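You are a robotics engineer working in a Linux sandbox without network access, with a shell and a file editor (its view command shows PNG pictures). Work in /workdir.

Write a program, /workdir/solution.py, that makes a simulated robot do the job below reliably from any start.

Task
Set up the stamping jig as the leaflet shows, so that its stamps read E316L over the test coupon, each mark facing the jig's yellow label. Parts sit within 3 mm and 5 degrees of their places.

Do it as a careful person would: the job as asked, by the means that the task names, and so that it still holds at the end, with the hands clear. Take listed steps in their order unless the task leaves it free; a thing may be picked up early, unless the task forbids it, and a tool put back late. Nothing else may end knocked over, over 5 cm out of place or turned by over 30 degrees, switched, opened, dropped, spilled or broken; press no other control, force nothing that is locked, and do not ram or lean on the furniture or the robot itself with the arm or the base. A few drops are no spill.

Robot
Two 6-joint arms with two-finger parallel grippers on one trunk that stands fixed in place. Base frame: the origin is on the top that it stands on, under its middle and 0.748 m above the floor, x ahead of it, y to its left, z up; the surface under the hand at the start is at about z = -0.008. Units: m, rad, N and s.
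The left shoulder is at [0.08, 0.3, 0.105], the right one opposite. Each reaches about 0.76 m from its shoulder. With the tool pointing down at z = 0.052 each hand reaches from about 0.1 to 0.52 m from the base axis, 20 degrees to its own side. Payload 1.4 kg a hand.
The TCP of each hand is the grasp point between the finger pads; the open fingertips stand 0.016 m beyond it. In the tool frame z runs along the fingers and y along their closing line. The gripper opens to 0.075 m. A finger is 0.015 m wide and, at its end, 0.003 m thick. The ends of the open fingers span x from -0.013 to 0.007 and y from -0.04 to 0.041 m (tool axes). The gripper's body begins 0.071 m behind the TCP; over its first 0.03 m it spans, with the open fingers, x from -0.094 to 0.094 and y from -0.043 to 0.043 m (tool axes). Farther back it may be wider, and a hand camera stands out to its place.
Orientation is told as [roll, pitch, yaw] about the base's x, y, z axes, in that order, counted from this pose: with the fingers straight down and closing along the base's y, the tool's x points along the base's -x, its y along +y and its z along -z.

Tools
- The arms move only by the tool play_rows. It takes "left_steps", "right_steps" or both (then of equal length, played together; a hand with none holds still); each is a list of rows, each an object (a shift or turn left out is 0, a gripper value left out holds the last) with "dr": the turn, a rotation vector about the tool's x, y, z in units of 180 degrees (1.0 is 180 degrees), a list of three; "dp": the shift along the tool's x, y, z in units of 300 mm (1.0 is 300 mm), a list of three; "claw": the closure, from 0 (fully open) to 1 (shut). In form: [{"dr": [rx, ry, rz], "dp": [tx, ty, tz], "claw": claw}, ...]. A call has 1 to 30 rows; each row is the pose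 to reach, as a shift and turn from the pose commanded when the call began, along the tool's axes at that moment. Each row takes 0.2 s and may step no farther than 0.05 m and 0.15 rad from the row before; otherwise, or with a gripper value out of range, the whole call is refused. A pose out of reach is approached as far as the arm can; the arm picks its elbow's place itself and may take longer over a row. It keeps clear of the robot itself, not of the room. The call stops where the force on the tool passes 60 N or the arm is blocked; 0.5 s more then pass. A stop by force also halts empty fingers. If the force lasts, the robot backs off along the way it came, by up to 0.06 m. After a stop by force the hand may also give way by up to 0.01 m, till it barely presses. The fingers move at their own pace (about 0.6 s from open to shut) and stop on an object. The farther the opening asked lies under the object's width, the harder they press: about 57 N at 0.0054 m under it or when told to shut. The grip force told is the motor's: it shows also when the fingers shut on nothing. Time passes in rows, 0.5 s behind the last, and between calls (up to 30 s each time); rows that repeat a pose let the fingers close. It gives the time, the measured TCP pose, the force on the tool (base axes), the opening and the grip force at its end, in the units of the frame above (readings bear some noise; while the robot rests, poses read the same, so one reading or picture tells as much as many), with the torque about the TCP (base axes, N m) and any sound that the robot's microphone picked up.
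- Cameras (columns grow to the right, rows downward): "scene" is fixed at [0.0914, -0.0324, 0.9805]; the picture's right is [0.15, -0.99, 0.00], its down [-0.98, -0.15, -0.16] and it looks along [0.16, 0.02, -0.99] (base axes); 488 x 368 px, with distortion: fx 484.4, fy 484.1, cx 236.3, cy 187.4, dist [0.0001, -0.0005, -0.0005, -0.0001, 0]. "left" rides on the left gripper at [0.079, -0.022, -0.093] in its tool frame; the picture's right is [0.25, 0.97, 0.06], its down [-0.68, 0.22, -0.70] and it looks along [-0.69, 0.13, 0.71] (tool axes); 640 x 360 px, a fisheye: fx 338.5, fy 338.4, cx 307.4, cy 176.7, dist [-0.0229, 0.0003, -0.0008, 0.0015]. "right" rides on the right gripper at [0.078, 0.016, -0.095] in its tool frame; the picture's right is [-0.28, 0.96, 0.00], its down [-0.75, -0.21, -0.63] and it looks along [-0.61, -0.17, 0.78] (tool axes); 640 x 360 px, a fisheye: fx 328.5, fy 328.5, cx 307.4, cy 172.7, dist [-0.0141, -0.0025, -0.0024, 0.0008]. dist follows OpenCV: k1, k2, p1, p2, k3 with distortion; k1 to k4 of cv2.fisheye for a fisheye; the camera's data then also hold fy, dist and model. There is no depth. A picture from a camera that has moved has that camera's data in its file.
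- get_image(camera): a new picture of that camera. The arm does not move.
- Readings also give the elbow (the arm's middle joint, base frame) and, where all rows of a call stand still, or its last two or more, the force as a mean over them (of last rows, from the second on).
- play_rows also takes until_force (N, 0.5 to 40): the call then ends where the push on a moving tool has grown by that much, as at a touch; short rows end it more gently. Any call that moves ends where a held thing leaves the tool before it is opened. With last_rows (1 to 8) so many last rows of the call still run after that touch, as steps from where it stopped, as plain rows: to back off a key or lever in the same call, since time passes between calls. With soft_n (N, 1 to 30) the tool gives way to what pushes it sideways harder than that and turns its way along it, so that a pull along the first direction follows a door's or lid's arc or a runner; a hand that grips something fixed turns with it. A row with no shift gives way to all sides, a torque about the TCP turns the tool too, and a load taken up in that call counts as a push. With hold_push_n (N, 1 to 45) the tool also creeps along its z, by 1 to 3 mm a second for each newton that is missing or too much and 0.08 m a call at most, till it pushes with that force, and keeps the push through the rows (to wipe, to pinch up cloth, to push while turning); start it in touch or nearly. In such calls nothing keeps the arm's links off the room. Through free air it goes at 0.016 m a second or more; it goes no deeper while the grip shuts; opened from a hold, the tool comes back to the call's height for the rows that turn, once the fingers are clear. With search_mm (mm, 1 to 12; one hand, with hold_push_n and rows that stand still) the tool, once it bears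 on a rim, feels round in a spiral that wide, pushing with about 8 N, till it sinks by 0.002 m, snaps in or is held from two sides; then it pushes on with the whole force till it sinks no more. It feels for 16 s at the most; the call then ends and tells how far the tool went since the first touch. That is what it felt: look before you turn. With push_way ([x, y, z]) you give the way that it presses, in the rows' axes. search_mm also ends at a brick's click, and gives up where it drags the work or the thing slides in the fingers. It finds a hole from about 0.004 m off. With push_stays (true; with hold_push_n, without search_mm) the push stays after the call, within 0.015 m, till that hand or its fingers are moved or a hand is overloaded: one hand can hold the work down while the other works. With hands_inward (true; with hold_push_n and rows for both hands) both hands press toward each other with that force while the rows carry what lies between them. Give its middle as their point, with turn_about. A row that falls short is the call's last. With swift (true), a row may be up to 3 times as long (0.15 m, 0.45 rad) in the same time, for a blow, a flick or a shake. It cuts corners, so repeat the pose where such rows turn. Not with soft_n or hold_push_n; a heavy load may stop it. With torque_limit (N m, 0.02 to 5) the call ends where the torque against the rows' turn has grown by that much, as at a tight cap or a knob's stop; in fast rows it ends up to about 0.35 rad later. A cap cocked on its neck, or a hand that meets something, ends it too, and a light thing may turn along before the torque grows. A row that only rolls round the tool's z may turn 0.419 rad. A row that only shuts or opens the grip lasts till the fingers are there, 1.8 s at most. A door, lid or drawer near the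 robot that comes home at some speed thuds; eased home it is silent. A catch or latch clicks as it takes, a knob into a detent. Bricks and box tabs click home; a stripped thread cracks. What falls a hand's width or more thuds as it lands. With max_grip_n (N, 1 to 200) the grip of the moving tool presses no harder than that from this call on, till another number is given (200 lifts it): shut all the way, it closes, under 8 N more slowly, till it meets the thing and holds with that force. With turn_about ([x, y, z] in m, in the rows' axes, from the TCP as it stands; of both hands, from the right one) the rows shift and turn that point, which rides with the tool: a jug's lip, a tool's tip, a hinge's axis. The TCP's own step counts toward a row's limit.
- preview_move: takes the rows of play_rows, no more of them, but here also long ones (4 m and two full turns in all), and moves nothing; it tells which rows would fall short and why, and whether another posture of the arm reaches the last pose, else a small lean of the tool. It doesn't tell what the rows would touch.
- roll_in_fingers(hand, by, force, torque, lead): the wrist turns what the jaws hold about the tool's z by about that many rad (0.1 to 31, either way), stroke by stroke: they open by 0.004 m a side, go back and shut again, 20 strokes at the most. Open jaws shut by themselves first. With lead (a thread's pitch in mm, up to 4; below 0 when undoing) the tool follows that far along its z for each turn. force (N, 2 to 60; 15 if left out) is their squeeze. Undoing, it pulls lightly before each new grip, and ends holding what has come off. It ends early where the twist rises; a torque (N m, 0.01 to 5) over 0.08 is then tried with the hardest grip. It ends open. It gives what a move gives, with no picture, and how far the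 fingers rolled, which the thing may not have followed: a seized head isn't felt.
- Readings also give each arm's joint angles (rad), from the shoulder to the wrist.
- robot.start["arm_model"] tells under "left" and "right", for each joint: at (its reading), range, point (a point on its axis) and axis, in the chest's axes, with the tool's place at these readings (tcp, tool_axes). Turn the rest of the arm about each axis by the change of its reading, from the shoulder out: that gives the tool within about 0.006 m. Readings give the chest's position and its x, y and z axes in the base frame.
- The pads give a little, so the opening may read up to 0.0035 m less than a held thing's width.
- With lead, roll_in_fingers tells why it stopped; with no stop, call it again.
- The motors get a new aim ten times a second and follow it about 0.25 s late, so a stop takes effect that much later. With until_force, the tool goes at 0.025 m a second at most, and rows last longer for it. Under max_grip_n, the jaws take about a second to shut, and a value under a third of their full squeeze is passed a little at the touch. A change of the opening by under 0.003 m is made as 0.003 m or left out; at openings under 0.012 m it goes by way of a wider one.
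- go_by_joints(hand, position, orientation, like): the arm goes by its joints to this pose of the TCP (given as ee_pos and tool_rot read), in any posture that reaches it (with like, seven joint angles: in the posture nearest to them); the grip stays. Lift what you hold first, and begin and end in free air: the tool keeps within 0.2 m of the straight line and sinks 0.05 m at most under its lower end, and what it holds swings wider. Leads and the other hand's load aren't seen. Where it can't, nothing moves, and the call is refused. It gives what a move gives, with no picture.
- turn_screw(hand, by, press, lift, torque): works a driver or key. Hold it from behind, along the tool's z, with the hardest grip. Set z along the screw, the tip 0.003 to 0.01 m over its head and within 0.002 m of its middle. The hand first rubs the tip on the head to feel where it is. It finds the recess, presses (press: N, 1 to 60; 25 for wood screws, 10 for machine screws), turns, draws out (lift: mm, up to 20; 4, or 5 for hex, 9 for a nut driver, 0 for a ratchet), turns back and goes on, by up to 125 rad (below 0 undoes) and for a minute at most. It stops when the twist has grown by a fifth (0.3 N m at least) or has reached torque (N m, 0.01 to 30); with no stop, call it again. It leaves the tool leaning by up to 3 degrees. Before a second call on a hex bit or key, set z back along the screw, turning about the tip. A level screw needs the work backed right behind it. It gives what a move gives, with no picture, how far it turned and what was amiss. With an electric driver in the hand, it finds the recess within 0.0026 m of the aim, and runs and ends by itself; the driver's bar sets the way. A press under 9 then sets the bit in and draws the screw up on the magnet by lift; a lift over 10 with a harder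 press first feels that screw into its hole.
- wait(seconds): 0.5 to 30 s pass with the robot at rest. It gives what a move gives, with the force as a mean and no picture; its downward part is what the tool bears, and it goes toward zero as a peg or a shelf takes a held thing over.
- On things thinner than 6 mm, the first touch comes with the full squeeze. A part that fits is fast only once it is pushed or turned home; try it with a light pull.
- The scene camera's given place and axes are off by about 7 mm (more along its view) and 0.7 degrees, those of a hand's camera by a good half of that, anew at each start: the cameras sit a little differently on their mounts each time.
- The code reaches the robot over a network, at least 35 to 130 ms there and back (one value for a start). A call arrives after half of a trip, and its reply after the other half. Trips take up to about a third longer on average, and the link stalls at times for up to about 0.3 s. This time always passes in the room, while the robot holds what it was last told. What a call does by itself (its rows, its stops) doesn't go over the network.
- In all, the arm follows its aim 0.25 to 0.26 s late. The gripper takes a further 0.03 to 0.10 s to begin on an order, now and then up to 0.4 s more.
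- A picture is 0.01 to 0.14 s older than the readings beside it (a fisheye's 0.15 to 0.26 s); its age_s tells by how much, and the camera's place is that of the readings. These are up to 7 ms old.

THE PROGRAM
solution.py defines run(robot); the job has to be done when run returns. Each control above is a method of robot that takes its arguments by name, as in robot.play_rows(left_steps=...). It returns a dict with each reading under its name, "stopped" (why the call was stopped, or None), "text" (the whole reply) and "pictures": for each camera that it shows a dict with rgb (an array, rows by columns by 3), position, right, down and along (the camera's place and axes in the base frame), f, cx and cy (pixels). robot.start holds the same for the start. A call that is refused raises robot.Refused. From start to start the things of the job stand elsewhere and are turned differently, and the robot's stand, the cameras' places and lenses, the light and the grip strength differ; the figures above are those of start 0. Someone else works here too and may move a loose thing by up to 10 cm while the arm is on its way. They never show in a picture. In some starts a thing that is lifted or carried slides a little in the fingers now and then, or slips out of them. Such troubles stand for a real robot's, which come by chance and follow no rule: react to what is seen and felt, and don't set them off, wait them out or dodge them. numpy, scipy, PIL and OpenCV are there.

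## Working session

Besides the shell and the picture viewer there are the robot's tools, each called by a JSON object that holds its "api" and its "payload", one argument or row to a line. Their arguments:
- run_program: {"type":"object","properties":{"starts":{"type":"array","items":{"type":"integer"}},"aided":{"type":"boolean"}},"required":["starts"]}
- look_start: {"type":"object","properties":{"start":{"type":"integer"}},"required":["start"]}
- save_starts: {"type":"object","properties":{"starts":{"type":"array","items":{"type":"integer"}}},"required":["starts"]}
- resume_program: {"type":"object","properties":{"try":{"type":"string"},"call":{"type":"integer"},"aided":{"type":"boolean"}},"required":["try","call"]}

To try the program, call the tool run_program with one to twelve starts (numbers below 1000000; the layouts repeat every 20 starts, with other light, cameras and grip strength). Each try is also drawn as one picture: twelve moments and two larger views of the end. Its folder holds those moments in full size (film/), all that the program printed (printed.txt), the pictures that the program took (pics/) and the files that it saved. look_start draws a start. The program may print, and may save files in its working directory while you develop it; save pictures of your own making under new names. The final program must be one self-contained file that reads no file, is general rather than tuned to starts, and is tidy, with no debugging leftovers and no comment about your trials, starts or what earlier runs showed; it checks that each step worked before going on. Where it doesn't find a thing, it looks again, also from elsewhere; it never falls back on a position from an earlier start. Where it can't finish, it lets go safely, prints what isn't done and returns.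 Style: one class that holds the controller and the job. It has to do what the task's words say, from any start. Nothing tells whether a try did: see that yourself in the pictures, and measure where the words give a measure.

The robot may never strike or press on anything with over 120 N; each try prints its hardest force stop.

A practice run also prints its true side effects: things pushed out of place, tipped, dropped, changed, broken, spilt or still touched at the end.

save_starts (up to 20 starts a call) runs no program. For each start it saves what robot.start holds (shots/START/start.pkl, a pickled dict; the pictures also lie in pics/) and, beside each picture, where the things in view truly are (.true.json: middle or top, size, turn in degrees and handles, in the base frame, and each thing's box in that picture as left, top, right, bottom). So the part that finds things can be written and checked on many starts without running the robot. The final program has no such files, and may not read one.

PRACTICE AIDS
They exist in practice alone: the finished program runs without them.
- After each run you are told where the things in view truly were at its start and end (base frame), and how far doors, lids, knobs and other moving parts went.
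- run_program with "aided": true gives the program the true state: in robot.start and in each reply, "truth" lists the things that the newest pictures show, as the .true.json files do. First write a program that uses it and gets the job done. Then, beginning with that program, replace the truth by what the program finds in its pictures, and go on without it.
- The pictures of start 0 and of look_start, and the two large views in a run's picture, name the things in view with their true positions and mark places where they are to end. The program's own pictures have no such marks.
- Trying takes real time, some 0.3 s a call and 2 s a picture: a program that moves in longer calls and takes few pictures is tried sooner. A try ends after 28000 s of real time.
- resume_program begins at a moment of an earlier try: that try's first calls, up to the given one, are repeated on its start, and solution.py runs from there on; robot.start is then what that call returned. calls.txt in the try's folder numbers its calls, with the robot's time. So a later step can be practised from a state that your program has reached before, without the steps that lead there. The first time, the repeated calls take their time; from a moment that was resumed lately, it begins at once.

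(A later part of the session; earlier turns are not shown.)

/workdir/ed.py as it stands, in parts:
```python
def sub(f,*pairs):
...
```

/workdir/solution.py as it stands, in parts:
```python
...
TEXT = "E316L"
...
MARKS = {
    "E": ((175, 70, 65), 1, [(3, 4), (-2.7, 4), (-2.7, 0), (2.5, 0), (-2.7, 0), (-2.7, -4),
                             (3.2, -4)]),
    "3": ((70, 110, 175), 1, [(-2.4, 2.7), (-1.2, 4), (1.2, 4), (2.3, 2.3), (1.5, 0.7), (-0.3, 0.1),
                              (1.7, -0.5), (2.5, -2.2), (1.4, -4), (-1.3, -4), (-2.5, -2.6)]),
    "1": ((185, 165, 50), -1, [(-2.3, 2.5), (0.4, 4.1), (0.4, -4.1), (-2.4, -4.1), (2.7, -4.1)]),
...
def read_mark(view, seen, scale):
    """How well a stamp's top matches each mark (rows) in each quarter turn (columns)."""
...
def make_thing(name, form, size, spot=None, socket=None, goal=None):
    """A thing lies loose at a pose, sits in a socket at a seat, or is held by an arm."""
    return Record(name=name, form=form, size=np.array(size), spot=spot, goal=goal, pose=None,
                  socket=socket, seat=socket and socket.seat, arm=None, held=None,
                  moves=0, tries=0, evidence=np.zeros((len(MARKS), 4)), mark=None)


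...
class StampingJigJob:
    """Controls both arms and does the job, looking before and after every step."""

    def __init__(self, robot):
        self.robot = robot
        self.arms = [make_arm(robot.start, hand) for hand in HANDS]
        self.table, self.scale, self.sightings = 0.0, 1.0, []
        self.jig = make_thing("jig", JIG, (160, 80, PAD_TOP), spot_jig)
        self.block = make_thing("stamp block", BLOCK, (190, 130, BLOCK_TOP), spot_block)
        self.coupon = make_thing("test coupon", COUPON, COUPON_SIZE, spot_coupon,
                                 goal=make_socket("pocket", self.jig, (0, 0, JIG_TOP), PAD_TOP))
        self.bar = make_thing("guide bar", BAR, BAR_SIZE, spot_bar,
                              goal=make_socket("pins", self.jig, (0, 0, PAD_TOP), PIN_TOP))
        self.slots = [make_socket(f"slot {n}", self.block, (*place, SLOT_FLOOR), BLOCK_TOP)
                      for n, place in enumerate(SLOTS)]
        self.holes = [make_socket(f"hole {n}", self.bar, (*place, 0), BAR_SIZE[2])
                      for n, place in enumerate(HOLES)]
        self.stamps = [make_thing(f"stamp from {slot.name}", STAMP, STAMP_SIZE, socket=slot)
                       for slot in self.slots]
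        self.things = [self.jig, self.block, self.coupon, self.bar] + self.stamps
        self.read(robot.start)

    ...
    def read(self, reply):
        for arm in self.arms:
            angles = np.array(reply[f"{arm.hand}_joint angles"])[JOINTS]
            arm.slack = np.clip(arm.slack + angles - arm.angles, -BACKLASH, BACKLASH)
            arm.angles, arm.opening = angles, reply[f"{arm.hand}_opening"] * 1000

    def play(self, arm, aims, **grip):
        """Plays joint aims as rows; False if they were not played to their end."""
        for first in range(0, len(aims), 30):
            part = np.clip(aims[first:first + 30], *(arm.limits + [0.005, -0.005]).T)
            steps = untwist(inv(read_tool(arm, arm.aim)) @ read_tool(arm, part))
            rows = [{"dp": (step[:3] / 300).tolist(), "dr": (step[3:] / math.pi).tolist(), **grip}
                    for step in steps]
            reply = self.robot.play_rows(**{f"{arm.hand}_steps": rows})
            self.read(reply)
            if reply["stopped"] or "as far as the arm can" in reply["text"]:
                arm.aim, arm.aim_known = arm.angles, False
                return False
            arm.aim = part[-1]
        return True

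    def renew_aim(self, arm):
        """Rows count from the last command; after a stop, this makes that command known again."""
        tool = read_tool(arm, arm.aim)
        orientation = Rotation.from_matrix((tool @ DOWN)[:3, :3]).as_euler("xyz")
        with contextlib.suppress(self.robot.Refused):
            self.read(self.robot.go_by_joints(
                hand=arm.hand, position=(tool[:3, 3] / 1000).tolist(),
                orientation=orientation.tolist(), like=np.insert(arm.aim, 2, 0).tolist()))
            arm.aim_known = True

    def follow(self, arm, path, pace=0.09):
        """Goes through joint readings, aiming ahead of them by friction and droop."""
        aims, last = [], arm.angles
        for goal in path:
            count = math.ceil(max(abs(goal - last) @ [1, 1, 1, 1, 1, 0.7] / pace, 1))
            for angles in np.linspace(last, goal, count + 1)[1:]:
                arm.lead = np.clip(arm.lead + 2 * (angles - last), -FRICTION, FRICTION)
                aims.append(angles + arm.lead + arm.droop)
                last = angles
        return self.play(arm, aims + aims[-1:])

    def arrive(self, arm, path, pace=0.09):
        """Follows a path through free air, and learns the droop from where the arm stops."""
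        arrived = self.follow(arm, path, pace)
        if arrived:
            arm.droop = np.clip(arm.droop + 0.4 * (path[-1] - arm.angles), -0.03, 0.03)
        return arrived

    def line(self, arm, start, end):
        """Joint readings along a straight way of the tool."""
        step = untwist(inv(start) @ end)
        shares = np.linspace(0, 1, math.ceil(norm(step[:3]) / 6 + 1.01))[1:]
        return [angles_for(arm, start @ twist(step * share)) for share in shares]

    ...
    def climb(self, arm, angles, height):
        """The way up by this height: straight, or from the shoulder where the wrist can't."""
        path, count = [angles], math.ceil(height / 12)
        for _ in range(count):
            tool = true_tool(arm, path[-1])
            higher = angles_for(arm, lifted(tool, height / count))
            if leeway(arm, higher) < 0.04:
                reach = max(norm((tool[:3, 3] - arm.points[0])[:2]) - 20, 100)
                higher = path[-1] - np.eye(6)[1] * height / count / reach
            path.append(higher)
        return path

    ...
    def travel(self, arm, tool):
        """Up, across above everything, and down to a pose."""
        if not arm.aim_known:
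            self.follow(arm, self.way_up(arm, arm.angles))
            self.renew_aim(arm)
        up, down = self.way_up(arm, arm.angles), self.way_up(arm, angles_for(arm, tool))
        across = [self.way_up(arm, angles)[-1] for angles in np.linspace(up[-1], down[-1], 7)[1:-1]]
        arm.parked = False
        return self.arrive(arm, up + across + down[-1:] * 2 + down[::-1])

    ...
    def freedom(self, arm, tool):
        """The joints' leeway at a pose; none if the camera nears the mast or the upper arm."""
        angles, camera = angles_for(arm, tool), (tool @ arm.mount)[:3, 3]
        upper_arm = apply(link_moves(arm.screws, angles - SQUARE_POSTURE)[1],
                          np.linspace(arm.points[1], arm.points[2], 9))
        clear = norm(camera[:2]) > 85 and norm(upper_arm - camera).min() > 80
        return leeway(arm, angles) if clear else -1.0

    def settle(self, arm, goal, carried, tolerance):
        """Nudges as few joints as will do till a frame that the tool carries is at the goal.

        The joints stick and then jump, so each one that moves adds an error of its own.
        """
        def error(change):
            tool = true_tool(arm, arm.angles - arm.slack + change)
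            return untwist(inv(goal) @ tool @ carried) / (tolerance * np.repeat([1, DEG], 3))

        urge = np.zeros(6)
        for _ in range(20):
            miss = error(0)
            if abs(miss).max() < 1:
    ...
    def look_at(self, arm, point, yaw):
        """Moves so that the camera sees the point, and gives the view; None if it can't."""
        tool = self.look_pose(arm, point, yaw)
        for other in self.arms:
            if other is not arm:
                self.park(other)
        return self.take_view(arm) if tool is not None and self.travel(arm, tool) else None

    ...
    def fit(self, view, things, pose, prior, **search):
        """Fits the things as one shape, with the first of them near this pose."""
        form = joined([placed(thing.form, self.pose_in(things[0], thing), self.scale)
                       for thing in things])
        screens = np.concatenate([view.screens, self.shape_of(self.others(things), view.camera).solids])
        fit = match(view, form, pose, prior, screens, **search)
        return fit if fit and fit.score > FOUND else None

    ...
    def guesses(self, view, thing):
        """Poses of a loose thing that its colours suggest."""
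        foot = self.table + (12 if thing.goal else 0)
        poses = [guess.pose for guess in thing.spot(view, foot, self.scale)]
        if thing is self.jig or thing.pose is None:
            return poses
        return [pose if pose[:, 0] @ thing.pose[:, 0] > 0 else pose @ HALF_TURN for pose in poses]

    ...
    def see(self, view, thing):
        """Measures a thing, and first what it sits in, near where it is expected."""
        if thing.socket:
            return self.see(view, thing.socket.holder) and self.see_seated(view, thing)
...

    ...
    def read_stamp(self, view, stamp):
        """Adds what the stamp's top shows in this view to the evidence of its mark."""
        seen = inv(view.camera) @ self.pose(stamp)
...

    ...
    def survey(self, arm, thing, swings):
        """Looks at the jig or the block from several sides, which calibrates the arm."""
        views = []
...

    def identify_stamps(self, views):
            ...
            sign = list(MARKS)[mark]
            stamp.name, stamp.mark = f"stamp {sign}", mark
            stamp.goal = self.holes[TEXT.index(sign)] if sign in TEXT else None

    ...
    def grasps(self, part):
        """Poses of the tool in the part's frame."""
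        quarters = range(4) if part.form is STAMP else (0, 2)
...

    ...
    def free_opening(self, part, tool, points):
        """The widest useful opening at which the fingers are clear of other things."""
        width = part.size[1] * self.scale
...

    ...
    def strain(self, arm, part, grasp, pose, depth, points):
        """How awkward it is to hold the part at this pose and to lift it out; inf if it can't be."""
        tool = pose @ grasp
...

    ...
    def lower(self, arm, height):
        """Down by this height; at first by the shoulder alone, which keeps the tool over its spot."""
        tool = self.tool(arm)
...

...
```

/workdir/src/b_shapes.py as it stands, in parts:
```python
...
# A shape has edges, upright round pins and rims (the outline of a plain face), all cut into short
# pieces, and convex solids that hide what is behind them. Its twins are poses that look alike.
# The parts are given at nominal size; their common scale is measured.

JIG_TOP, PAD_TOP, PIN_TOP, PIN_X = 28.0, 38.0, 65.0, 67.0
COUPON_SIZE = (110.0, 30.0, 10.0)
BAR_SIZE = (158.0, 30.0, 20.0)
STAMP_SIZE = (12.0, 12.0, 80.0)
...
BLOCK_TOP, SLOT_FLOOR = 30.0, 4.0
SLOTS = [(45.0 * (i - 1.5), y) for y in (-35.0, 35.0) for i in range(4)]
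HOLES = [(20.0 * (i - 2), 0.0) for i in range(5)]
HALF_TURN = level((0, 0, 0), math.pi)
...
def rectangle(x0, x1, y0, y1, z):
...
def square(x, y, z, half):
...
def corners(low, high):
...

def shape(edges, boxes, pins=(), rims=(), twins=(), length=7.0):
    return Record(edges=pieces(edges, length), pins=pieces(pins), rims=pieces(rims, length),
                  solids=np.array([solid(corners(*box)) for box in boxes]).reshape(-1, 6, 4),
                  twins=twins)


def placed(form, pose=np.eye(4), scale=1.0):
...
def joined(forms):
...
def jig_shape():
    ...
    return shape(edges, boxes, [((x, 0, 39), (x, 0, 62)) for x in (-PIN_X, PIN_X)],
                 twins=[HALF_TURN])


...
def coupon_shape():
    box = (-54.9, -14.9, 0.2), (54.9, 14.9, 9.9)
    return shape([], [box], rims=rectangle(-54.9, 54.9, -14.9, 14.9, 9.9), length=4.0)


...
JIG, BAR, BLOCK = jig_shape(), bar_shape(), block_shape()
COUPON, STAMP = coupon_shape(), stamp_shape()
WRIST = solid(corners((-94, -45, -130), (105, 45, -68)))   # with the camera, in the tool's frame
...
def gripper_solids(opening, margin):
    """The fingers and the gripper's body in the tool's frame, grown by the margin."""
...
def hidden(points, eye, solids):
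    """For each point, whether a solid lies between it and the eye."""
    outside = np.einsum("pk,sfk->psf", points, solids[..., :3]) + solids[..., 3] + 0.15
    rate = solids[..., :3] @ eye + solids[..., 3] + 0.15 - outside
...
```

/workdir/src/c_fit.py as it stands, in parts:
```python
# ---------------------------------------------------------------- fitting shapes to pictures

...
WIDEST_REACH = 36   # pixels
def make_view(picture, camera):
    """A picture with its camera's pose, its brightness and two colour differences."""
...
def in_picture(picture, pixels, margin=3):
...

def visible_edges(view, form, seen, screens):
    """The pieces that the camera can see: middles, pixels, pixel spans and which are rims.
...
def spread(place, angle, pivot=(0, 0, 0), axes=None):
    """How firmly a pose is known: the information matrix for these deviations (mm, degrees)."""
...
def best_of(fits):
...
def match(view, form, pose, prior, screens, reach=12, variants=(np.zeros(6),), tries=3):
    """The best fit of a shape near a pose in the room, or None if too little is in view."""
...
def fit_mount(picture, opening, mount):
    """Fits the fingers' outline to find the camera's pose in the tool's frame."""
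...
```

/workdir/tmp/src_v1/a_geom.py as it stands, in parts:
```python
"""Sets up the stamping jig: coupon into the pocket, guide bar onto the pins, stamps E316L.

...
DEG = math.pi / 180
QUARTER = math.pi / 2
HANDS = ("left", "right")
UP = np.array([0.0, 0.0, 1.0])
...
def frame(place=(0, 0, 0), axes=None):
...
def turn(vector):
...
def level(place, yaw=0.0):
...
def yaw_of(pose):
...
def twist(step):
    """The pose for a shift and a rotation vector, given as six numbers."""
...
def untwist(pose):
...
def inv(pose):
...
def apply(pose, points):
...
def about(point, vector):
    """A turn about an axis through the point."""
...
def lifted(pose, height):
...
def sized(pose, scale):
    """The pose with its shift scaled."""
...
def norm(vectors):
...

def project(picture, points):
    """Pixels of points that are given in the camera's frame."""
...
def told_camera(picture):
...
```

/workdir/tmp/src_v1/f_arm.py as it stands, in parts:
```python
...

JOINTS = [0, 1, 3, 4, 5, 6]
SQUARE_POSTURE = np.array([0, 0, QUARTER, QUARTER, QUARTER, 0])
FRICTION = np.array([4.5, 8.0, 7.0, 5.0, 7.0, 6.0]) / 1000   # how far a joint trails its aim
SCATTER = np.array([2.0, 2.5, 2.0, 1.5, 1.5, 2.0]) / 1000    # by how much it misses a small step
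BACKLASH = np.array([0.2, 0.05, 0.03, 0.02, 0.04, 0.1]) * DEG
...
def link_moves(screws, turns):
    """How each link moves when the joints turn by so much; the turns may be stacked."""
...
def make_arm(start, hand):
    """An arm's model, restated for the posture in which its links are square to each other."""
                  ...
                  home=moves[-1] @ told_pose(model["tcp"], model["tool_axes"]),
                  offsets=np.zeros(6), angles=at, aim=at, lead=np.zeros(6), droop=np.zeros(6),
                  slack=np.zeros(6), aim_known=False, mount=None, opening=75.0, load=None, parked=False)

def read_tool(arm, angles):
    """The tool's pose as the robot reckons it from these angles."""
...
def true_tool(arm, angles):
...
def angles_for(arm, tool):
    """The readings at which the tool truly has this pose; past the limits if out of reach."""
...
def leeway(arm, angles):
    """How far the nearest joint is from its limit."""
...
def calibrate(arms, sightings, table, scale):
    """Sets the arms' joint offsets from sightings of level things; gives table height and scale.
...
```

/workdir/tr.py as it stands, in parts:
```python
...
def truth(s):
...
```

View /workdir/tmp/a.png

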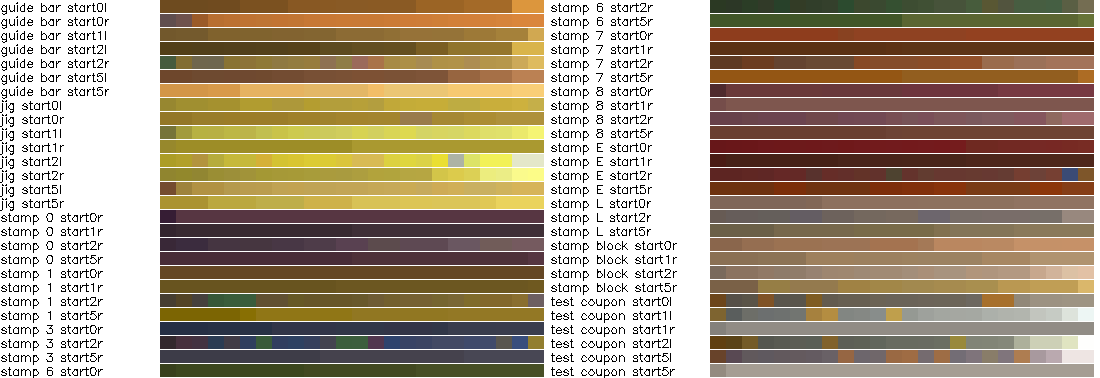

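```bash
cd /workdir && python3 - <<'E'
from ed import *
sub('b_shapes.py',
'''# pieces, and convex solids that hide what is behind them. Its twins are poses that look alike.
''','''# pieces, and convex solids that hide what is behind them. Its twins are poses that look alike,
# its greys are points of bare steel.
''',
'rims=(), twins=(), length=7.0):','rims=(), twins=(), greys=(), length=7.0):',
'''                  twins=twins)''','''                  twins=twins, greys=np.reshape(greys, (-1, 3)))


def outline(form):
    return np.concatenate([form.edges, form.pins, form.rims])[:, 0]''',
'twins=[HALF_TURN])','twins=[HALF_TURN], greys=[(x, 31, JIG_TOP) for x in range(-32, 33, 4)])',
'''    return shape([], [box], rims=rectangle(-54.9, 54.9, -14.9, 14.9, 9.9), length=4.0)''',
'''    return shape([], [box], rims=rectangle(-54.9, 54.9, -14.9, 14.9, 9.9), length=4.0,
                 greys=[(x, 0, 10) for x in range(-48, 49, 8)])''')
import re
s=open('src/a_geom.py').read(); s=re.sub(r'def levelled\(pose\):.*?\n\n\n','',s,flags=re.S)
s=s.replace('''def project(picture''','''def is_near(pose, other, distance, degrees):
    step = untwist(inv(pose) @ other)
    return norm(step[:3]) < distance and norm(step[3:]) < degrees * DEG


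def project(picture''')
open('src/a_geom.py','w').write(s)
sub('c_fit.py','''def visible_edges(''','''def colours_at(view, points, screens):
    """The colours at those of the points, given in the camera's frame, that can be seen."""
    pixels = project(view.picture, points)
    keep = in_picture(view.picture, pixels) & ~hidden(points, np.zeros(3), screens)
    columns, rows = pixels[keep].round().astype(int).T
    return view.rgb[rows, columns]


def visible_edges(''')
sub('f_arm.py','''                  offsets=np.zeros(6), angles=at, aim=at, lead=np.zeros(6), droop=np.zeros(6),
                  slack=np.zeros(6), aim_known=False, mount=None, opening=75.0, load=None, parked=False)''',
'''                  angles=at, aim=at, aim_known=False, offsets=np.zeros(6), slack=np.zeros(6),
                  friction=FRICTION, lead=np.zeros(6), droop=np.zeros(6), parked=False,
                  lens=start["pictures"][hand], mount=None, opening=WIDE_OPEN, load=None)''',
'''JOINTS = [0, 1, 3, 4, 5, 6]
''','''JOINTS = [0, 1, 3, 4, 5, 6]
WIDE_OPEN = 75.0
''')
E
cat > src/g_job.py <<'E'
# ---------------------------------------------------------------- the job

DOWN = frame(axes=np.diag([-1.0, 1.0, -1.0]))   # the tool with its fingers straight down
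PAD, FINGERTIP = np.array([0.0, 0.0, 8.0]), np.array([0.0, 0.0, 16.0])
CEILING = 145.0   # above the table; nothing within reach is as high
FOUND = 0.28      # the least score that is believed of a thing found anew,
TRACKED = 0.2     # and of one that is seen where it was expected
# Where to aim, along the tool's x and y, when a part did not go in at the tries before.
PROBES = [(0, 0), (0, 0), (0.8, 0), (-0.8, 0), (0, 0.7), (0, -0.7), (1.6, 0), (-1.6, 0)]


def make_thing(name, form, size, spot=None, socket=None, goal=None):
    """A thing lies loose at a pose, sits in a socket at a seat, or is held by an arm."""
    return Record(name=name, form=form, size=np.array(size), spot=spot, goal=goal, found=False,
                  pose=None, socket=socket, seat=socket and socket.seat, arm=None, held=None,
                  moves=0, evidence=np.zeros((len(MARKS), 4)), mark=None)


def make_socket(name, holder, place, rim):
    return Record(name=name, holder=holder, seat=level(place), depth=rim - place[2])


def require(condition, trouble):
    """Gives up the current step unless the condition holds."""
    if not condition:
        raise RuntimeError(trouble)


class StampingJigJob:
    """Controls both arms and does the job, looking before and after every step."""

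    def __init__(self, robot):
        self.robot = robot
        self.arms = [make_arm(robot.start, hand) for hand in HANDS]
        self.table, self.scale, self.sightings = 0.0, 1.0, []
        self.jig = make_thing("jig", JIG, (160, 80, PAD_TOP), spot_jig)
        self.block = make_thing("stamp block", BLOCK, (190, 130, BLOCK_TOP), spot_block)
        self.coupon = make_thing("test coupon", COUPON, COUPON_SIZE, spot_coupon,
                                 goal=make_socket("pocket", self.jig, (0, 0, JIG_TOP), PAD_TOP))
        self.bar = make_thing("guide bar", BAR, BAR_SIZE, spot_bar,
                              goal=make_socket("pins", self.jig, (0, 0, PAD_TOP), PIN_TOP))
        self.slots = [make_socket(f"slot {n}", self.block, (*place, SLOT_FLOOR), BLOCK_TOP)
                      for n, place in enumerate(SLOTS)]
        self.holes = [make_socket(f"hole {n}", self.bar, (*place, 0), BAR_SIZE[2])
                      for n, place in enumerate(HOLES)]
        self.stamps = [make_thing(f"stamp from {slot.name}", STAMP, STAMP_SIZE, socket=slot)
                       for slot in self.slots]
        self.things = [self.jig, self.block, self.coupon, self.bar] + self.stamps
        self.read(robot.start)

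    # ------------------------------------------------------------ where things are

    def tool(self, arm):
        return true_tool(arm, arm.angles - arm.slack)

    def pose(self, thing):
        if thing.arm:
            return self.tool(thing.arm) @ thing.held
        if thing.socket:
            return self.pose(thing.socket.holder) @ sized(thing.seat, self.scale)
        return thing.pose

    def pose_in(self, holder, thing):
        if thing is holder:
            return np.eye(4)
        return self.pose_in(holder, thing.socket.holder) @ sized(thing.seat, self.scale)

    def seat_pose(self, socket, quarter=0):
        seat = socket.seat @ level((0, 0, 0), quarter * QUARTER)
        return self.pose(socket.holder) @ sized(seat, self.scale)

    def top_of(self, thing):
        return apply(self.pose(thing), UP * thing.size * self.scale)

    def root(self, thing):
        return self.root(thing.socket.holder) if thing.socket else thing

    def family(self, root):
        return [thing for thing in self.things if self.root(thing) is root]

    def others(self, things):
        names = [thing.name for thing in things]
        return [thing for thing in self.things
                if thing.name not in names and self.root(thing).found]

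    def surroundings(self, things, origin=np.eye(4)):
        """All other things as one shape, in the frame with this pose."""
        return joined([placed(thing.form, inv(origin) @ self.pose(thing), self.scale)
                       for thing in self.others(things)] + [shape([], [])])

    def free_sockets(self, part):
        if part.form is not STAMP:
            return [part.goal]
        taken = [stamp.socket.name for stamp in self.stamps if stamp.socket and stamp is not part]
        return [socket for socket in self.slots + self.holes
                if socket.name not in taken and self.root(socket.holder).found]

    # ------------------------------------------------------------ moving

    def read(self, reply):
        """Takes in the readings; gives up the current step if a held part is gone."""
        for arm in self.arms:
            angles = np.array(reply[f"{arm.hand}_joint angles"])[JOINTS]
            arm.slack = np.clip(arm.slack + angles - arm.angles, -BACKLASH, BACKLASH)
            arm.angles, arm.opening = angles, reply[f"{arm.hand}_opening"] * 1000
        for arm in self.arms:
            if arm.load and (arm.opening < 5 or "left the tool" in (reply["stopped"] or "")):
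                part = self.unload(arm)
                part.found = False
                raise RuntimeError(f"the {part.name} is not in the fingers")

    def play(self, arm, aims, claw=None, **options):
        """Plays joint aims as rows; False if they were not played to their end."""
        for first in range(0, len(aims), 30):
            batch = np.clip(aims[first:first + 30], *(arm.limits + [0.005, -0.005]).T)
            steps = untwist(inv(read_tool(arm, arm.aim)) @ read_tool(arm, batch))
            rows = [{"dp": (step[:3] / 300).tolist(), "dr": (step[3:] / math.pi).tolist(),
                     **({} if claw is None else {"claw": claw})} for step in steps]
            reply = self.robot.play_rows(**{f"{arm.hand}_steps": rows}, **options)
            arm.aim = batch[-1]
            stopped = reply["stopped"] or "as far as the arm can" in reply["text"]
            if stopped:
                arm.aim, arm.aim_known = np.array(reply[f"{arm.hand}_joint angles"])[JOINTS], False
            self.read(reply)
            if stopped:
                return False
        return True

    def renew_aim(self, arm):
        """Rows count from the last command; after a stop, this makes that command known again."""
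        tool = read_tool(arm, arm.aim)
        orientation = Rotation.from_matrix((tool @ DOWN)[:3, :3]).as_euler("xyz")
        with contextlib.suppress(self.robot.Refused):
            self.read(self.robot.go_by_joints(
                hand=arm.hand, position=(tool[:3, 3] / 1000).tolist(),
                orientation=orientation.tolist(), like=np.insert(arm.aim, 2, 0).tolist()))
            arm.aim_known = True

    def follow(self, arm, path, pace=0.09, **options):
        """Goes through joint readings, aiming ahead of them by friction and droop."""
        aims, last = [arm.aim], arm.angles
        for goal in path:
            arm.lead = np.clip(arm.lead + 2 * (goal - last), -arm.friction, arm.friction)
            aim, last = goal + arm.lead + arm.droop, goal
            count = math.ceil(abs(aim - aims[-1]) @ [1, 1, 1, 1, 1, 0.7] / pace + 1e-6)
            aims.extend(np.linspace(aims[-1], aim, count + 1)[1:])
        return self.play(arm, aims[1:] + aims[-1:], **options)

    def arrive(self, arm, path, pace=0.09):
        """Follows a path through free air, and learns the droop from where the arm stops."""
        arrived = self.follow(arm, path, pace)
        if arrived:
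            arm.droop = np.clip(arm.droop + 0.4 * (path[-1] - arm.angles), -0.03, 0.03)
        return arrived

    def line(self, arm, start, end):
        """Joint readings along a straight way of the tool."""
        step = untwist(inv(start) @ end)
        shares = np.linspace(0, 1, math.ceil(norm(step[:3]) / 6 + 1.01))[1:]
        return [angles_for(arm, start @ twist(step * share)) for share in shares]

    def glide(self, arm, tool):
        require(self.arrive(arm, self.line(arm, self.tool(arm), tool), pace=0.05),
                f"the {arm.hand} arm was stopped")

    def grip(self, arm, opening, force=200):
        self.play(arm, [arm.aim] * 2, claw=1 - min(opening / WIDE_OPEN, 1), max_grip_n=force)

    def lowest(self, arm, tool):
        points = [FINGERTIP]
        if arm.load:
            points.extend(apply(arm.load.held, outline(arm.load.form) * self.scale))
        return apply(tool, points)[:, 2].min()

    def climb(self, arm, angles, height):
        """The way up by this height: straight, or from the shoulder where the wrist can't."""
        path, count = [angles], math.ceil(height / 12)
        for _ in range(count):
            tool = true_tool(arm, path[-1])
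            higher = angles_for(arm, lifted(tool, height / count))
            if leeway(arm, higher) < 0.04:
                reach = max(norm((tool[:3, 3] - arm.points[0])[:2]) - 20, 100)
                higher = path[-1] - np.eye(6)[1] * height / count / reach
            path.append(higher)
        return path

    def way_up(self, arm, angles):
        missing = self.table + CEILING - self.lowest(arm, true_tool(arm, angles))
        return self.climb(arm, angles, missing)

    def travel(self, arm, tool):
        """Up, across above everything, and down to a pose."""
        arm.parked = False
        if not arm.aim_known:
            self.follow(arm, self.way_up(arm, arm.angles))
            self.renew_aim(arm)
        up, down = self.way_up(arm, arm.angles), self.way_up(arm, angles_for(arm, tool))
        across = [self.way_up(arm, angles)[-1] for angles in np.linspace(up[-1], down[-1], 7)[1:-1]]
        return self.arrive(arm, up + across + down[-1:] * 2 + down[::-1])

    def park(self, arm):
        if not arm.parked:
            side = np.sign(arm.points[0, 1])
            place = np.r_[arm.points[0, :2] + [160, 105 * side], self.table + CEILING + 20]
            arm.parked = self.travel(arm, level(place, 0.55 * side) @ DOWN @ about(PAD, (0, -0.2, 0)))

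    def freedom(self, arm, tool):
        """The joints' leeway at a pose; none if the camera nears the mast or the upper arm."""
        angles, camera = angles_for(arm, tool), (tool @ arm.mount)[:3, 3]
        upper_arm = apply(link_moves(arm.screws, angles - SQUARE_POSTURE)[1],
                          np.linspace(arm.points[1], arm.points[2], 9))
        clear = norm(camera[:2]) > 85 and norm(upper_arm - camera).min() > 80
        return leeway(arm, angles) if clear else -1.0

    def settle(self, arm, goal, carried, tolerance):
        """Nudges as few joints as will do till a frame that the tool carries is at the goal.

        The joints stick and then jump, so each one that moves adds an error of its own.
        """
        def error(change):
            tool = true_tool(arm, arm.angles - arm.slack + change)
            return untwist(inv(goal) @ tool @ carried) / (tolerance * np.repeat([1, DEG], 3))

        urge = np.zeros(6)
        for allowed in np.linspace(1, 1.8, 20):
            miss = error(0)
            if abs(miss).max() < allowed:
                return True
            slopes = (error(np.eye(6) * 1e-4) - miss).T / 1e-4
            options = []
            for used in itertools.product((0, 1), repeat=6):
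                moves = np.linalg.lstsq(slopes * used, -miss, rcond=None)[0] * used
                scatter = slopes * np.maximum(SCATTER, 0.003 - abs(moves)) * used
                options.append((norm(miss + slopes @ moves) ** 2 + (scatter ** 2).sum(), moves))
            moves = min(options[1:], key=lambda option: option[0])[1]
            moves /= max(1, abs(moves).sum() / 0.05)
            ways, before = np.sign(moves), arm.angles
            wanted = before + moves + ways * BACKLASH - abs(ways) * arm.slack
            arm.lead, urge = ways * arm.friction, np.where(urge * ways > 0, urge, 0)
            require(self.play(arm, [wanted + arm.lead + arm.droop + urge] * 2),
                    f"the {arm.hand} arm was stopped")
            urge = np.where(abs(arm.angles - before) < 0.0011, urge + 0.002 * ways, 0)
            short = np.clip(wanted - arm.angles, -0.004, 0.004)
            arm.droop = arm.droop + 0.15 * short
            arm.friction = np.clip(arm.friction + 0.08 * short * ways, FRICTION / 2, FRICTION * 2)
        return False

    # ------------------------------------------------------------ looking

    def take_picture(self, camera):
        return self.robot.get_image(camera=camera)["pictures"][camera]

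    def take_view(self, arm):
        view = make_view(self.take_picture(arm.hand), self.tool(arm) @ arm.mount)
        view.hand, view.screens = arm.hand, gripper_solids(arm.opening, 1.5) @ arm.mount
        return view

    def look_pose(self, arm, point, yaw):
        """A pose above everything from which the point shows under the fingers, beside a load."""
        eye = arm.mount[:3, 3]
        ray = FINGERTIP + [12, math.copysign(30, eye[1]) if arm.load else 0, 0] - eye
        outward = np.cross(point - arm.points[0], UP)
        options = itertools.product(range(-180, 180, 15), range(0, 45, 4))
        for swing, lean in sorted(options, key=lambda option: abs(option[0]) + 2 * option[1]):
            axes = turn(outward / norm(outward) * lean * DEG) @ turn(UP * (yaw + swing * DEG))
            tool = frame(point, axes) @ DOWN @ frame(-eye)
            missing = self.table + CEILING - self.lowest(arm, tool)
            tool = tool @ frame(ray * missing / (tool[2, :3] @ ray))
            if self.freedom(arm, tool) > 0.05:
                return tool
        return None

    def look_at(self, arm, point, yaw):
        """Moves so that the camera sees the point, and gives the view; None if it can't."""
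        tool = self.look_pose(arm, point, yaw)
        for other in self.arms:
            if other is not arm:
                self.park(other)
        if tool is None or not self.travel(arm, tool):
            return None
        if not arm.load and arm.opening < WIDE_OPEN - 5:
            self.grip(arm, WIDE_OPEN)
        return self.take_view(arm)

    def look_around(self, arm, point, swings=(-70, 0, 70)):
        """Views of a point from several sides, one after the other."""
        bearing = math.atan2(point[1] - arm.points[0, 1], point[0] - arm.points[0, 0])
        return filter(None, (self.look_at(arm, point, bearing + swing * DEG) for swing in swings))

    def nearest_arm(self, point):
        return min(self.arms, key=lambda arm: (not arm.load, norm(point - arm.points[0])))

    # ------------------------------------------------------------ measuring

    def measure_mount(self, arm, picture):
        told = inv(read_tool(arm, arm.angles)) @ told_camera(picture)
        fit = fit_mount(picture, arm.opening, told)
        arm.mount = inv(fit.seen) if fit else told
        return fit and fit.score > 0.4

    def screens(self, view, things):
        """The solids that may hide these things, in the camera's frame."""
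        return np.concatenate([view.screens, self.surroundings(things, view.camera).solids])

    def fit(self, view, things, pose, prior, least=TRACKED, **search):
        """Fits the things as one shape, with the first of them near this pose."""
        form = joined([placed(thing.form, self.pose_in(things[0], thing), self.scale)
                       for thing in things])
        fit = match(view, form, pose, prior, self.screens(view, things), **search)
        return fit if fit and fit.score > least else None

    def shows_steel(self, view, thing, fit):
        """False if the thing would have warm colours where it is bare steel."""
        points = apply(fit.seen, thing.form.greys * self.scale)
        rgb = colours_at(view, points, self.screens(view, self.family(thing))) + 10
        return len(rgb) < 5 or np.percentile(rgb[:, 0] / rgb[:, 2], 35) < 1.5

    def guesses(self, view, thing):
        """Poses of a loose thing that its colours suggest."""
        foot = self.table + (12 if thing.goal else 0)
        poses = [guess.pose for guess in thing.spot(view, foot, self.scale)]
        if thing is self.jig or thing.pose is None:
            return poses
        return [pose if pose[:, 0] @ thing.pose[:, 0] > 0 else pose @ HALF_TURN for pose in poses]

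    def recognise(self, view, thing, within=math.inf):
        """The best fit of a loose thing in the view, within this distance of where it was."""
        def widely(pose):
            eye = apply(inv(pose), view.camera[:3, 3])
            variants = [np.r_[eye * nearer, 0, pitch * DEG, yaw * DEG]
                        for nearer in (-0.1, -0.05, 0, 0.05, 0.1) for yaw in (-8, -4, 0, 4, 8)
                        for pitch in ((-14, -7, 0, 7, 14) if thing.goal else (0,))]
            prior = spread(18, (3, 8 if thing.goal else 3, 8))
            return self.fit(view, family, pose, prior, reach=WIDEST_REACH, variants=variants)

        family, poses = self.family(thing), self.guesses(view, thing)
        if thing.pose is not None:
            poses = [pose for pose in [thing.pose] + poses if is_near(pose, thing.pose, within, 181)]
        fits = [widely(pose) for pose in poses]
        if any(fits):
            twins = [best_of(fits).pose @ sized(twin, self.scale) for twin in thing.form.twins]
            fits += [self.fit(view, family, pose, spread(4, 2)) for pose in twins]
        return best_of(fit for fit in fits
                       if fit and fit.score > FOUND and self.shows_steel(view, thing, fit))

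    def see_loose(self, view, thing, widely):
        """Measures a loose thing; gives up the current step if it has been moved."""
        expected = thing.pose if thing.goal else level(thing.pose[:3, 3], yaw_of(thing.pose))
        tilt = 1.5 if thing.goal else 0.5
        variants = [np.r_[0, 0, z, 0, 0, yaw * DEG] for z in (-4, 0, 4) for yaw in (-2, 0, 2)]
        fit = self.fit(view, self.family(thing), expected, spread((5, 5, 3), (tilt, tilt, 2)),
                       reach=20, variants=variants)
        if thing.spot and (widely or not fit):
            elsewhere = self.recognise(view, thing, within=140)
            if elsewhere and (not fit or elsewhere.score > fit.score + 0.05):
                fit = elsewhere
        thing.found = bool(fit) and is_near(expected, fit.pose, 15, 12)
        thing.pose = fit.pose if fit else expected
        require(thing.found, f"the {thing.name} is not where it was")

    def see_seated(self, view, part, play=1.0):
        """Measures how a part sits in its socket, allowing this many times the usual play."""
        nominal = self.seat_pose(part.socket)
        if part.form is not STAMP:
            place, angle = (0.4, 0.4, 0.3), (0.2, 0.2, 0.3)
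        elif part.socket.holder is self.bar:
            place, angle = (0.4, 0.4, 0.4), (1, 1, 1.5)
        else:
            place, angle = (0.9, 0.9, 0.5), (1.5, 1.5, 3)
        fit = self.fit(view, [part], nominal, spread(place, angle) / play ** 2,
                       reach=round(7 + play), variants=[untwist(inv(nominal) @ self.pose(part))])
        if fit:
            part.seat = sized(inv(self.pose(part.socket.holder)) @ fit.pose, 1 / self.scale)
        return fit

    def see(self, view, thing, widely=False):
        """Measures a thing, and first what it sits in, near where it is expected."""
        require(view, f"the {thing.name} can't be looked at")
        if thing.socket:
            self.see(view, thing.socket.holder, widely)
            self.see_seated(view, thing)
        else:
            self.see_loose(view, thing, widely)

    def see_load(self, view, arm, swing=12):
        """Measures how the held part lies in the fingers; it may have slid, or swung so far."""
        part, tool = arm.load, inv(arm.load.held)
        pose, pad, axes = self.pose(part), apply(tool, PAD), tool[:3, :3]
        slides = [untwist(tool @ frame((x, 0, z)) @ about(PAD, (0, angle * DEG, 0)) @ part.held)
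                  for x in (-4, 0, 4) for z in (-4, 0, 4, 8) for angle in range(-swing, swing + 1, 4)]
        firm = self.fit(view, [part], pose, spread((1.0, 0.4, 1.0), (0.5, 0.7, 0.5), pad, axes),
                        reach=6)
        slid = self.fit(view, [part], pose, spread((4, 0.5, 5), (0.7, swing / 2, 0.7), pad, axes),
                        reach=6, variants=slides, tries=5)
        fit = slid if slid and (not firm or slid.score > firm.score + 0.06) else firm
        if fit:
            part.held = arm.mount @ fit.seen
        return fit

    def read_stamp(self, view, stamp):
        """Adds what the stamp's top shows in this view to the evidence of its mark."""
        fit = self.see_seated(view, stamp, play=2)
        if fit:
            rim = apply(fit.seen, np.array(square(0, 0, STAMP_SIZE[2], 5))[:, 0] * self.scale)
            if len(colours_at(view, rim, self.screens(view, [stamp]))) == len(rim):
                area = cv2.contourArea(project(view.picture, rim).astype(np.float32))
                stamp.evidence += area * read_mark(view, fit.seen, self.scale)

    # ------------------------------------------------------------ finding

    def places_to_look(self, thing):
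        """Where the thing was last, then what the scene camera suggests, then all the bench."""
        if thing.pose is not None:
            yield np.r_[thing.pose[:2, 3], self.table + 25]
        for arm in self.arms:
            self.park(arm)
        picture = self.take_picture("scene")
        for pose in self.guesses(make_view(picture, told_camera(picture)), thing):
            if pose[0, 3] < 520:
                yield apply(pose, UP * thing.size)
        for y, x in itertools.product((0, 150, 300, -150, -300), (200, 340)):
            yield np.array([x, y, self.table])

    def locate(self, thing):
        """Finds a loose thing, and believes it when two views agree."""
        for place in self.places_to_look(thing):
            arm, poses = self.nearest_arm(place), []
            for swing in (0, 35, -35):
                view = next(self.look_around(arm, place, [swing]), None)
                fit = view and self.recognise(view, thing)
                if fit:
                    thing.pose = fit.pose
                    thing.found = any(is_near(pose, fit.pose, 25, 12) for pose in poses)
                    if thing.found:
                        return
                    place = self.top_of(thing)
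                    poses.append(fit.pose)
                elif swing and not poses:
                    break
        raise LookupError(f"the {thing.name} was not found")

    def survey(self, arm, thing, swings=(-70, 0, 70)):
        """Looks at the jig or the block from several sides, which calibrates the arm."""
        for view in self.look_around(arm, self.top_of(thing), swings):
            fit = self.recognise(view, thing)
            if not fit:
                continue
            thing.moves += not is_near(thing.pose, fit.pose, 30, 14)
            seen = sized(fit.seen, 1 / self.scale)
            self.sightings.append(Record(key=(thing.name, thing.moves), arm=arm, pose=fit.pose,
                                         angles=arm.angles - arm.slack, seen=seen,
                                         firmness=fit.firmness))
            self.table, self.scale = calibrate(self.arms, self.sightings, self.table, self.scale)
            view.camera = self.tool(arm) @ arm.mount
            thing.pose = view.camera @ sized(seen, self.scale)
            for stamp in self.family(thing)[1:]:
                self.read_stamp(view, stamp)

    def identify_stamps(self):
        """Names the stamps by their marks, of which each occurs once."""
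        scores = np.array([stamp.evidence.max(1) for stamp in self.stamps])
        for stamp, mark in zip(self.stamps, linear_sum_assignment(-scores)[1]):
            sign = list(MARKS)[mark]
            stamp.name, stamp.mark = f"stamp {sign}", mark
            stamp.goal = self.holes[TEXT.index(sign)] if sign in TEXT else None

    # ------------------------------------------------------------ planning

    def grasps(self, part):
        """Poses of the tool in the part's frame."""
        quarters = range(4) if part.form is STAMP else (0, 2)
        ahead = 16 if part.form is COUPON else 0   # off the middle, so the camera sees both ends
        for quarter, tilt in itertools.product(quarters, np.arange(-25, 26, 5) * DEG):
            height = max(part.size[2] * self.scale - 9, 9.5 + 6 * abs(math.sin(tilt)))
            yield (level(UP * height, quarter * QUARTER) @ DOWN
                   @ frame((ahead, 0, 0), turn([0, tilt, 0])) @ frame(-PAD))

    def goal_quarters(self, part):
        if part.form is STAMP:
            return [-part.evidence[part.mark].argmax() % 4]
        return [0, 2]

    def touches(self, points, tool, opening, margin):
        points = apply(inv(tool), points)
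        solids = np.concatenate([gripper_solids(opening, margin), [WRIST - [0, 0, 0, margin]]])
        return (np.einsum("pk,sfk->psf", points, solids[..., :3]) + solids[..., 3] < 0).all(2).any()

    def free_opening(self, part, tool, points):
        """The widest useful opening at which the fingers are clear of other things."""
        width = part.size[1] * self.scale
        return width + next((extra for extra in (26, 12)
                             if not self.touches(points, tool, width + extra, 2)), 4)

    def obstacles(self, part):
        return outline(self.surroundings([part]))

    def strain(self, arm, part, grasp, pose, depth, points):
        """How awkward it is to hold the part at this pose and to lift it out; inf if it can't be."""
        tool = pose @ grasp
        room = min(self.freedom(arm, lifted(tool, height)) for height in (0, depth + 12))
        width = part.size[1] * self.scale
        if room < 0.05 or self.touches(points, tool, width, -2.5):
            return math.inf
        foot = corners(-part.size / 2, part.size / 2)[::2] * [self.scale, self.scale, 0]
        blind = not in_picture(arm.lens, project(arm.lens, apply(inv(grasp @ arm.mount), foot)),
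                               15).all()
        return ((norm(tool[:2, 2]) / 0.3) ** 2 + 0.15 / room + self.touches(points, tool, width, 1)
                + 6 / (self.free_opening(part, tool, points) - width) + blind)

    def plan(self, part, sockets=()):
        """The next move of a part: into one of these sockets, or else toward its goal.

        A stamp that no grip takes to its goal goes there by way of free sockets.
        """
        points = self.obstacles(part)

        def cheapest(holds, stops):
            moves = [Record(cost=hold.cost + stop.cost + self.strain(
                hold.arm, part, hold.grasp, self.seat_pose(stop.socket, stop.quarter),
                stop.socket.depth, points), arm=hold.arm, grasp=hold.grasp, socket=stop.socket,
                quarter=stop.quarter) for hold in holds for stop in stops]
            return sorted((move for move in moves if move.cost < math.inf), key=lambda m: m.cost)[:1]

        def rests(sockets):
            return [Record(cost=0, socket=socket, quarter=quarter)
                    for socket in sockets for quarter in range(4) if part.form is STAMP]

        any_hold = [Record(cost=0, arm=arm, grasp=grasp)
                    for arm in self.arms for grasp in self.grasps(part)]
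        if part.arm:
            holds = [Record(cost=0, arm=part.arm, grasp=inv(part.held))]
        else:
            holds = [Record(cost=self.strain(hold.arm, part, hold.grasp, self.pose(part), 24, points),
                            arm=hold.arm, grasp=hold.grasp) for hold in any_hold]
            holds = [hold for hold in holds if hold.cost < math.inf]
        stops = rests(sockets) or [Record(cost=0, socket=part.goal, quarter=quarter)
                                   for quarter in self.goal_quarters(part)]
        for _ in range(3):
            for move in cheapest(holds, stops):
                return move
            onward = [move for hold in any_hold for move in cheapest([hold], stops)]
            stops = [move for rest in rests(self.free_sockets(part))
                     for move in cheapest(onward, [rest])]
        return None

    def turn_in_row(self, stamp):
        """Lowest for the stamp to set next, so that none stands between camera and hole."""
        move = self.root(stamp).found and self.plan(stamp)
        if not move:
            return math.inf
        tool = level((0, 0, 0), move.quarter * QUARTER) @ move.grasp
        return tool[0, 0] * stamp.goal.seat[0, 3] if move.socket is stamp.goal else -math.inf

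    # ------------------------------------------------------------ handling

    def unload(self, arm):
        part = arm.load
        part.pose = self.pose(part)
        arm.load = part.arm = None
        arm.droop = np.zeros(6)
        return part

    def let_go(self, arm):
        opening = self.free_opening(arm.load, self.tool(arm), self.obstacles(arm.load))
        self.unload(arm)
        self.grip(arm, max(opening, arm.opening + 4))
        self.follow(arm, self.climb(arm, arm.angles, 35), pace=0.05)
        self.grip(arm, WIDE_OPEN)

    def pick(self, part, arm, grasp):
        def tool(height=0.0):
            return lifted(self.pose(part) @ grasp, height)

        self.see(self.look_at(arm, self.top_of(part), yaw_of(tool() @ DOWN)), part, widely=True)
        self.grip(arm, self.free_opening(part, tool(), self.obstacles(part)))
        require(self.travel(arm, tool(30)), f"the {arm.hand} arm was stopped")
        self.see(self.take_view(arm), part, widely=True)
        self.settle(arm, tool(25), np.eye(4), (2, 1.5, 4, 1.5, 2, 1.5))
        self.glide(arm, tool(1))
        self.see(self.take_view(arm), part)
        self.settle(arm, tool(), np.eye(4), (1.5, 0.8, 1.2, 0.8, 1.5, 1.2))
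        off = untwist(inv(self.tool(arm)) @ tool()) * [1, 0, 1, 0, 1, 0]
        require(norm(off[:3]) < 6, f"the fingers did not get down to the {part.name}")
        opening = arm.opening
        self.grip(arm, 0)
        if abs(arm.opening + 1 - part.size[1] * self.scale) > 3:
            self.grip(arm, opening)
            part.pose, part.socket, part.found = self.pose(part), None, False
            raise RuntimeError(f"the fingers did not close on the {part.name}")
        way = self.pose(part)[:3, 2] * (part.socket.depth + 12) if part.socket else UP * 25
        part.pose, part.socket, part.found = self.pose(part), None, True
        arm.load, part.arm, part.held = part, arm, twist(off) @ inv(grasp)
        self.glide(arm, frame(way) @ self.tool(arm))
        self.see_load(self.take_view(arm), arm)

    def lower(self, arm, height):
        """Down by this height; at first by the shoulder alone, which keeps the tool over its spot."""
        tool = self.tool(arm)
        reach = norm((tool[:3, 3] - arm.points[0])[:2]) - 20
        dips = [arm.angles + np.eye(6)[1] * dip / reach for dip in (2, 4, 6, 6)]
        arm.lead = np.zeros(6)
        line = self.line(arm, lifted(tool, -6), lifted(tool, -height))
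        self.follow(arm, dips + [angles + arm.slack for angles in line], pace=0.035)

    def insert(self, part, socket):
        """Lines the held part up over the socket and lowers it, until it goes in."""
        arm, rim = part.arm, socket.depth * self.scale
        tolerance = np.array([0.45, 0.45, 1.2] + ([1.2, 1.2, 1.5] if part.form is STAMP
                                                  else [0.8, 0.6, 0.3]))

        def measure(widely=False):
            view = self.take_view(arm)
            self.see(view, socket.holder, widely)
            self.see_load(view, arm)

        def above(aside, height):
            shift = self.tool(arm)[:3, :2] @ aside * [1, 1, 0]
            return frame(shift) @ self.seat_pose(socket) @ frame(UP * (rim + height))

        def is_down():
            return (inv(self.seat_pose(socket)) @ self.pose(part))[2, 3] < 0.4 * rim

        for aside in PROBES:
            self.glide(arm, above(aside, 4) @ inv(part.held))
            for _ in range(4):
                self.settle(arm, above(aside, 3), part.held, tolerance)
                measure()
                miss = untwist(inv(above(aside, 3)) @ self.pose(part)) / np.repeat([1, DEG], 3)
                if (abs(miss) < 1.5 * tolerance).all():
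                    break
            self.lower(arm, rim + 4)
            if is_down():
                self.see_load(self.take_view(arm), arm)
                if is_down():
                    return True
            self.glide(arm, lifted(self.tool(arm), (above(aside, 12) - self.pose(part))[2, 3]))
            measure(widely=True)
        return False

    def put(self, part, socket, quarter):
        arm = part.arm
        part.held = part.held @ level((0, 0, 0), -quarter * QUARTER)
        part.pose = part.pose @ level((0, 0, 0), -quarter * QUARTER)
        part.evidence = np.roll(part.evidence, quarter, 1)

        def mouth(height=0.0):
            return self.seat_pose(socket) @ frame(UP * (socket.depth * self.scale + height))

        def measure(view):
            self.see(view, socket.holder, widely=True)
            require(self.see_load(view, arm) or self.see_load(view, arm, swing=60),
                    f"the {part.name} does not show in the fingers")

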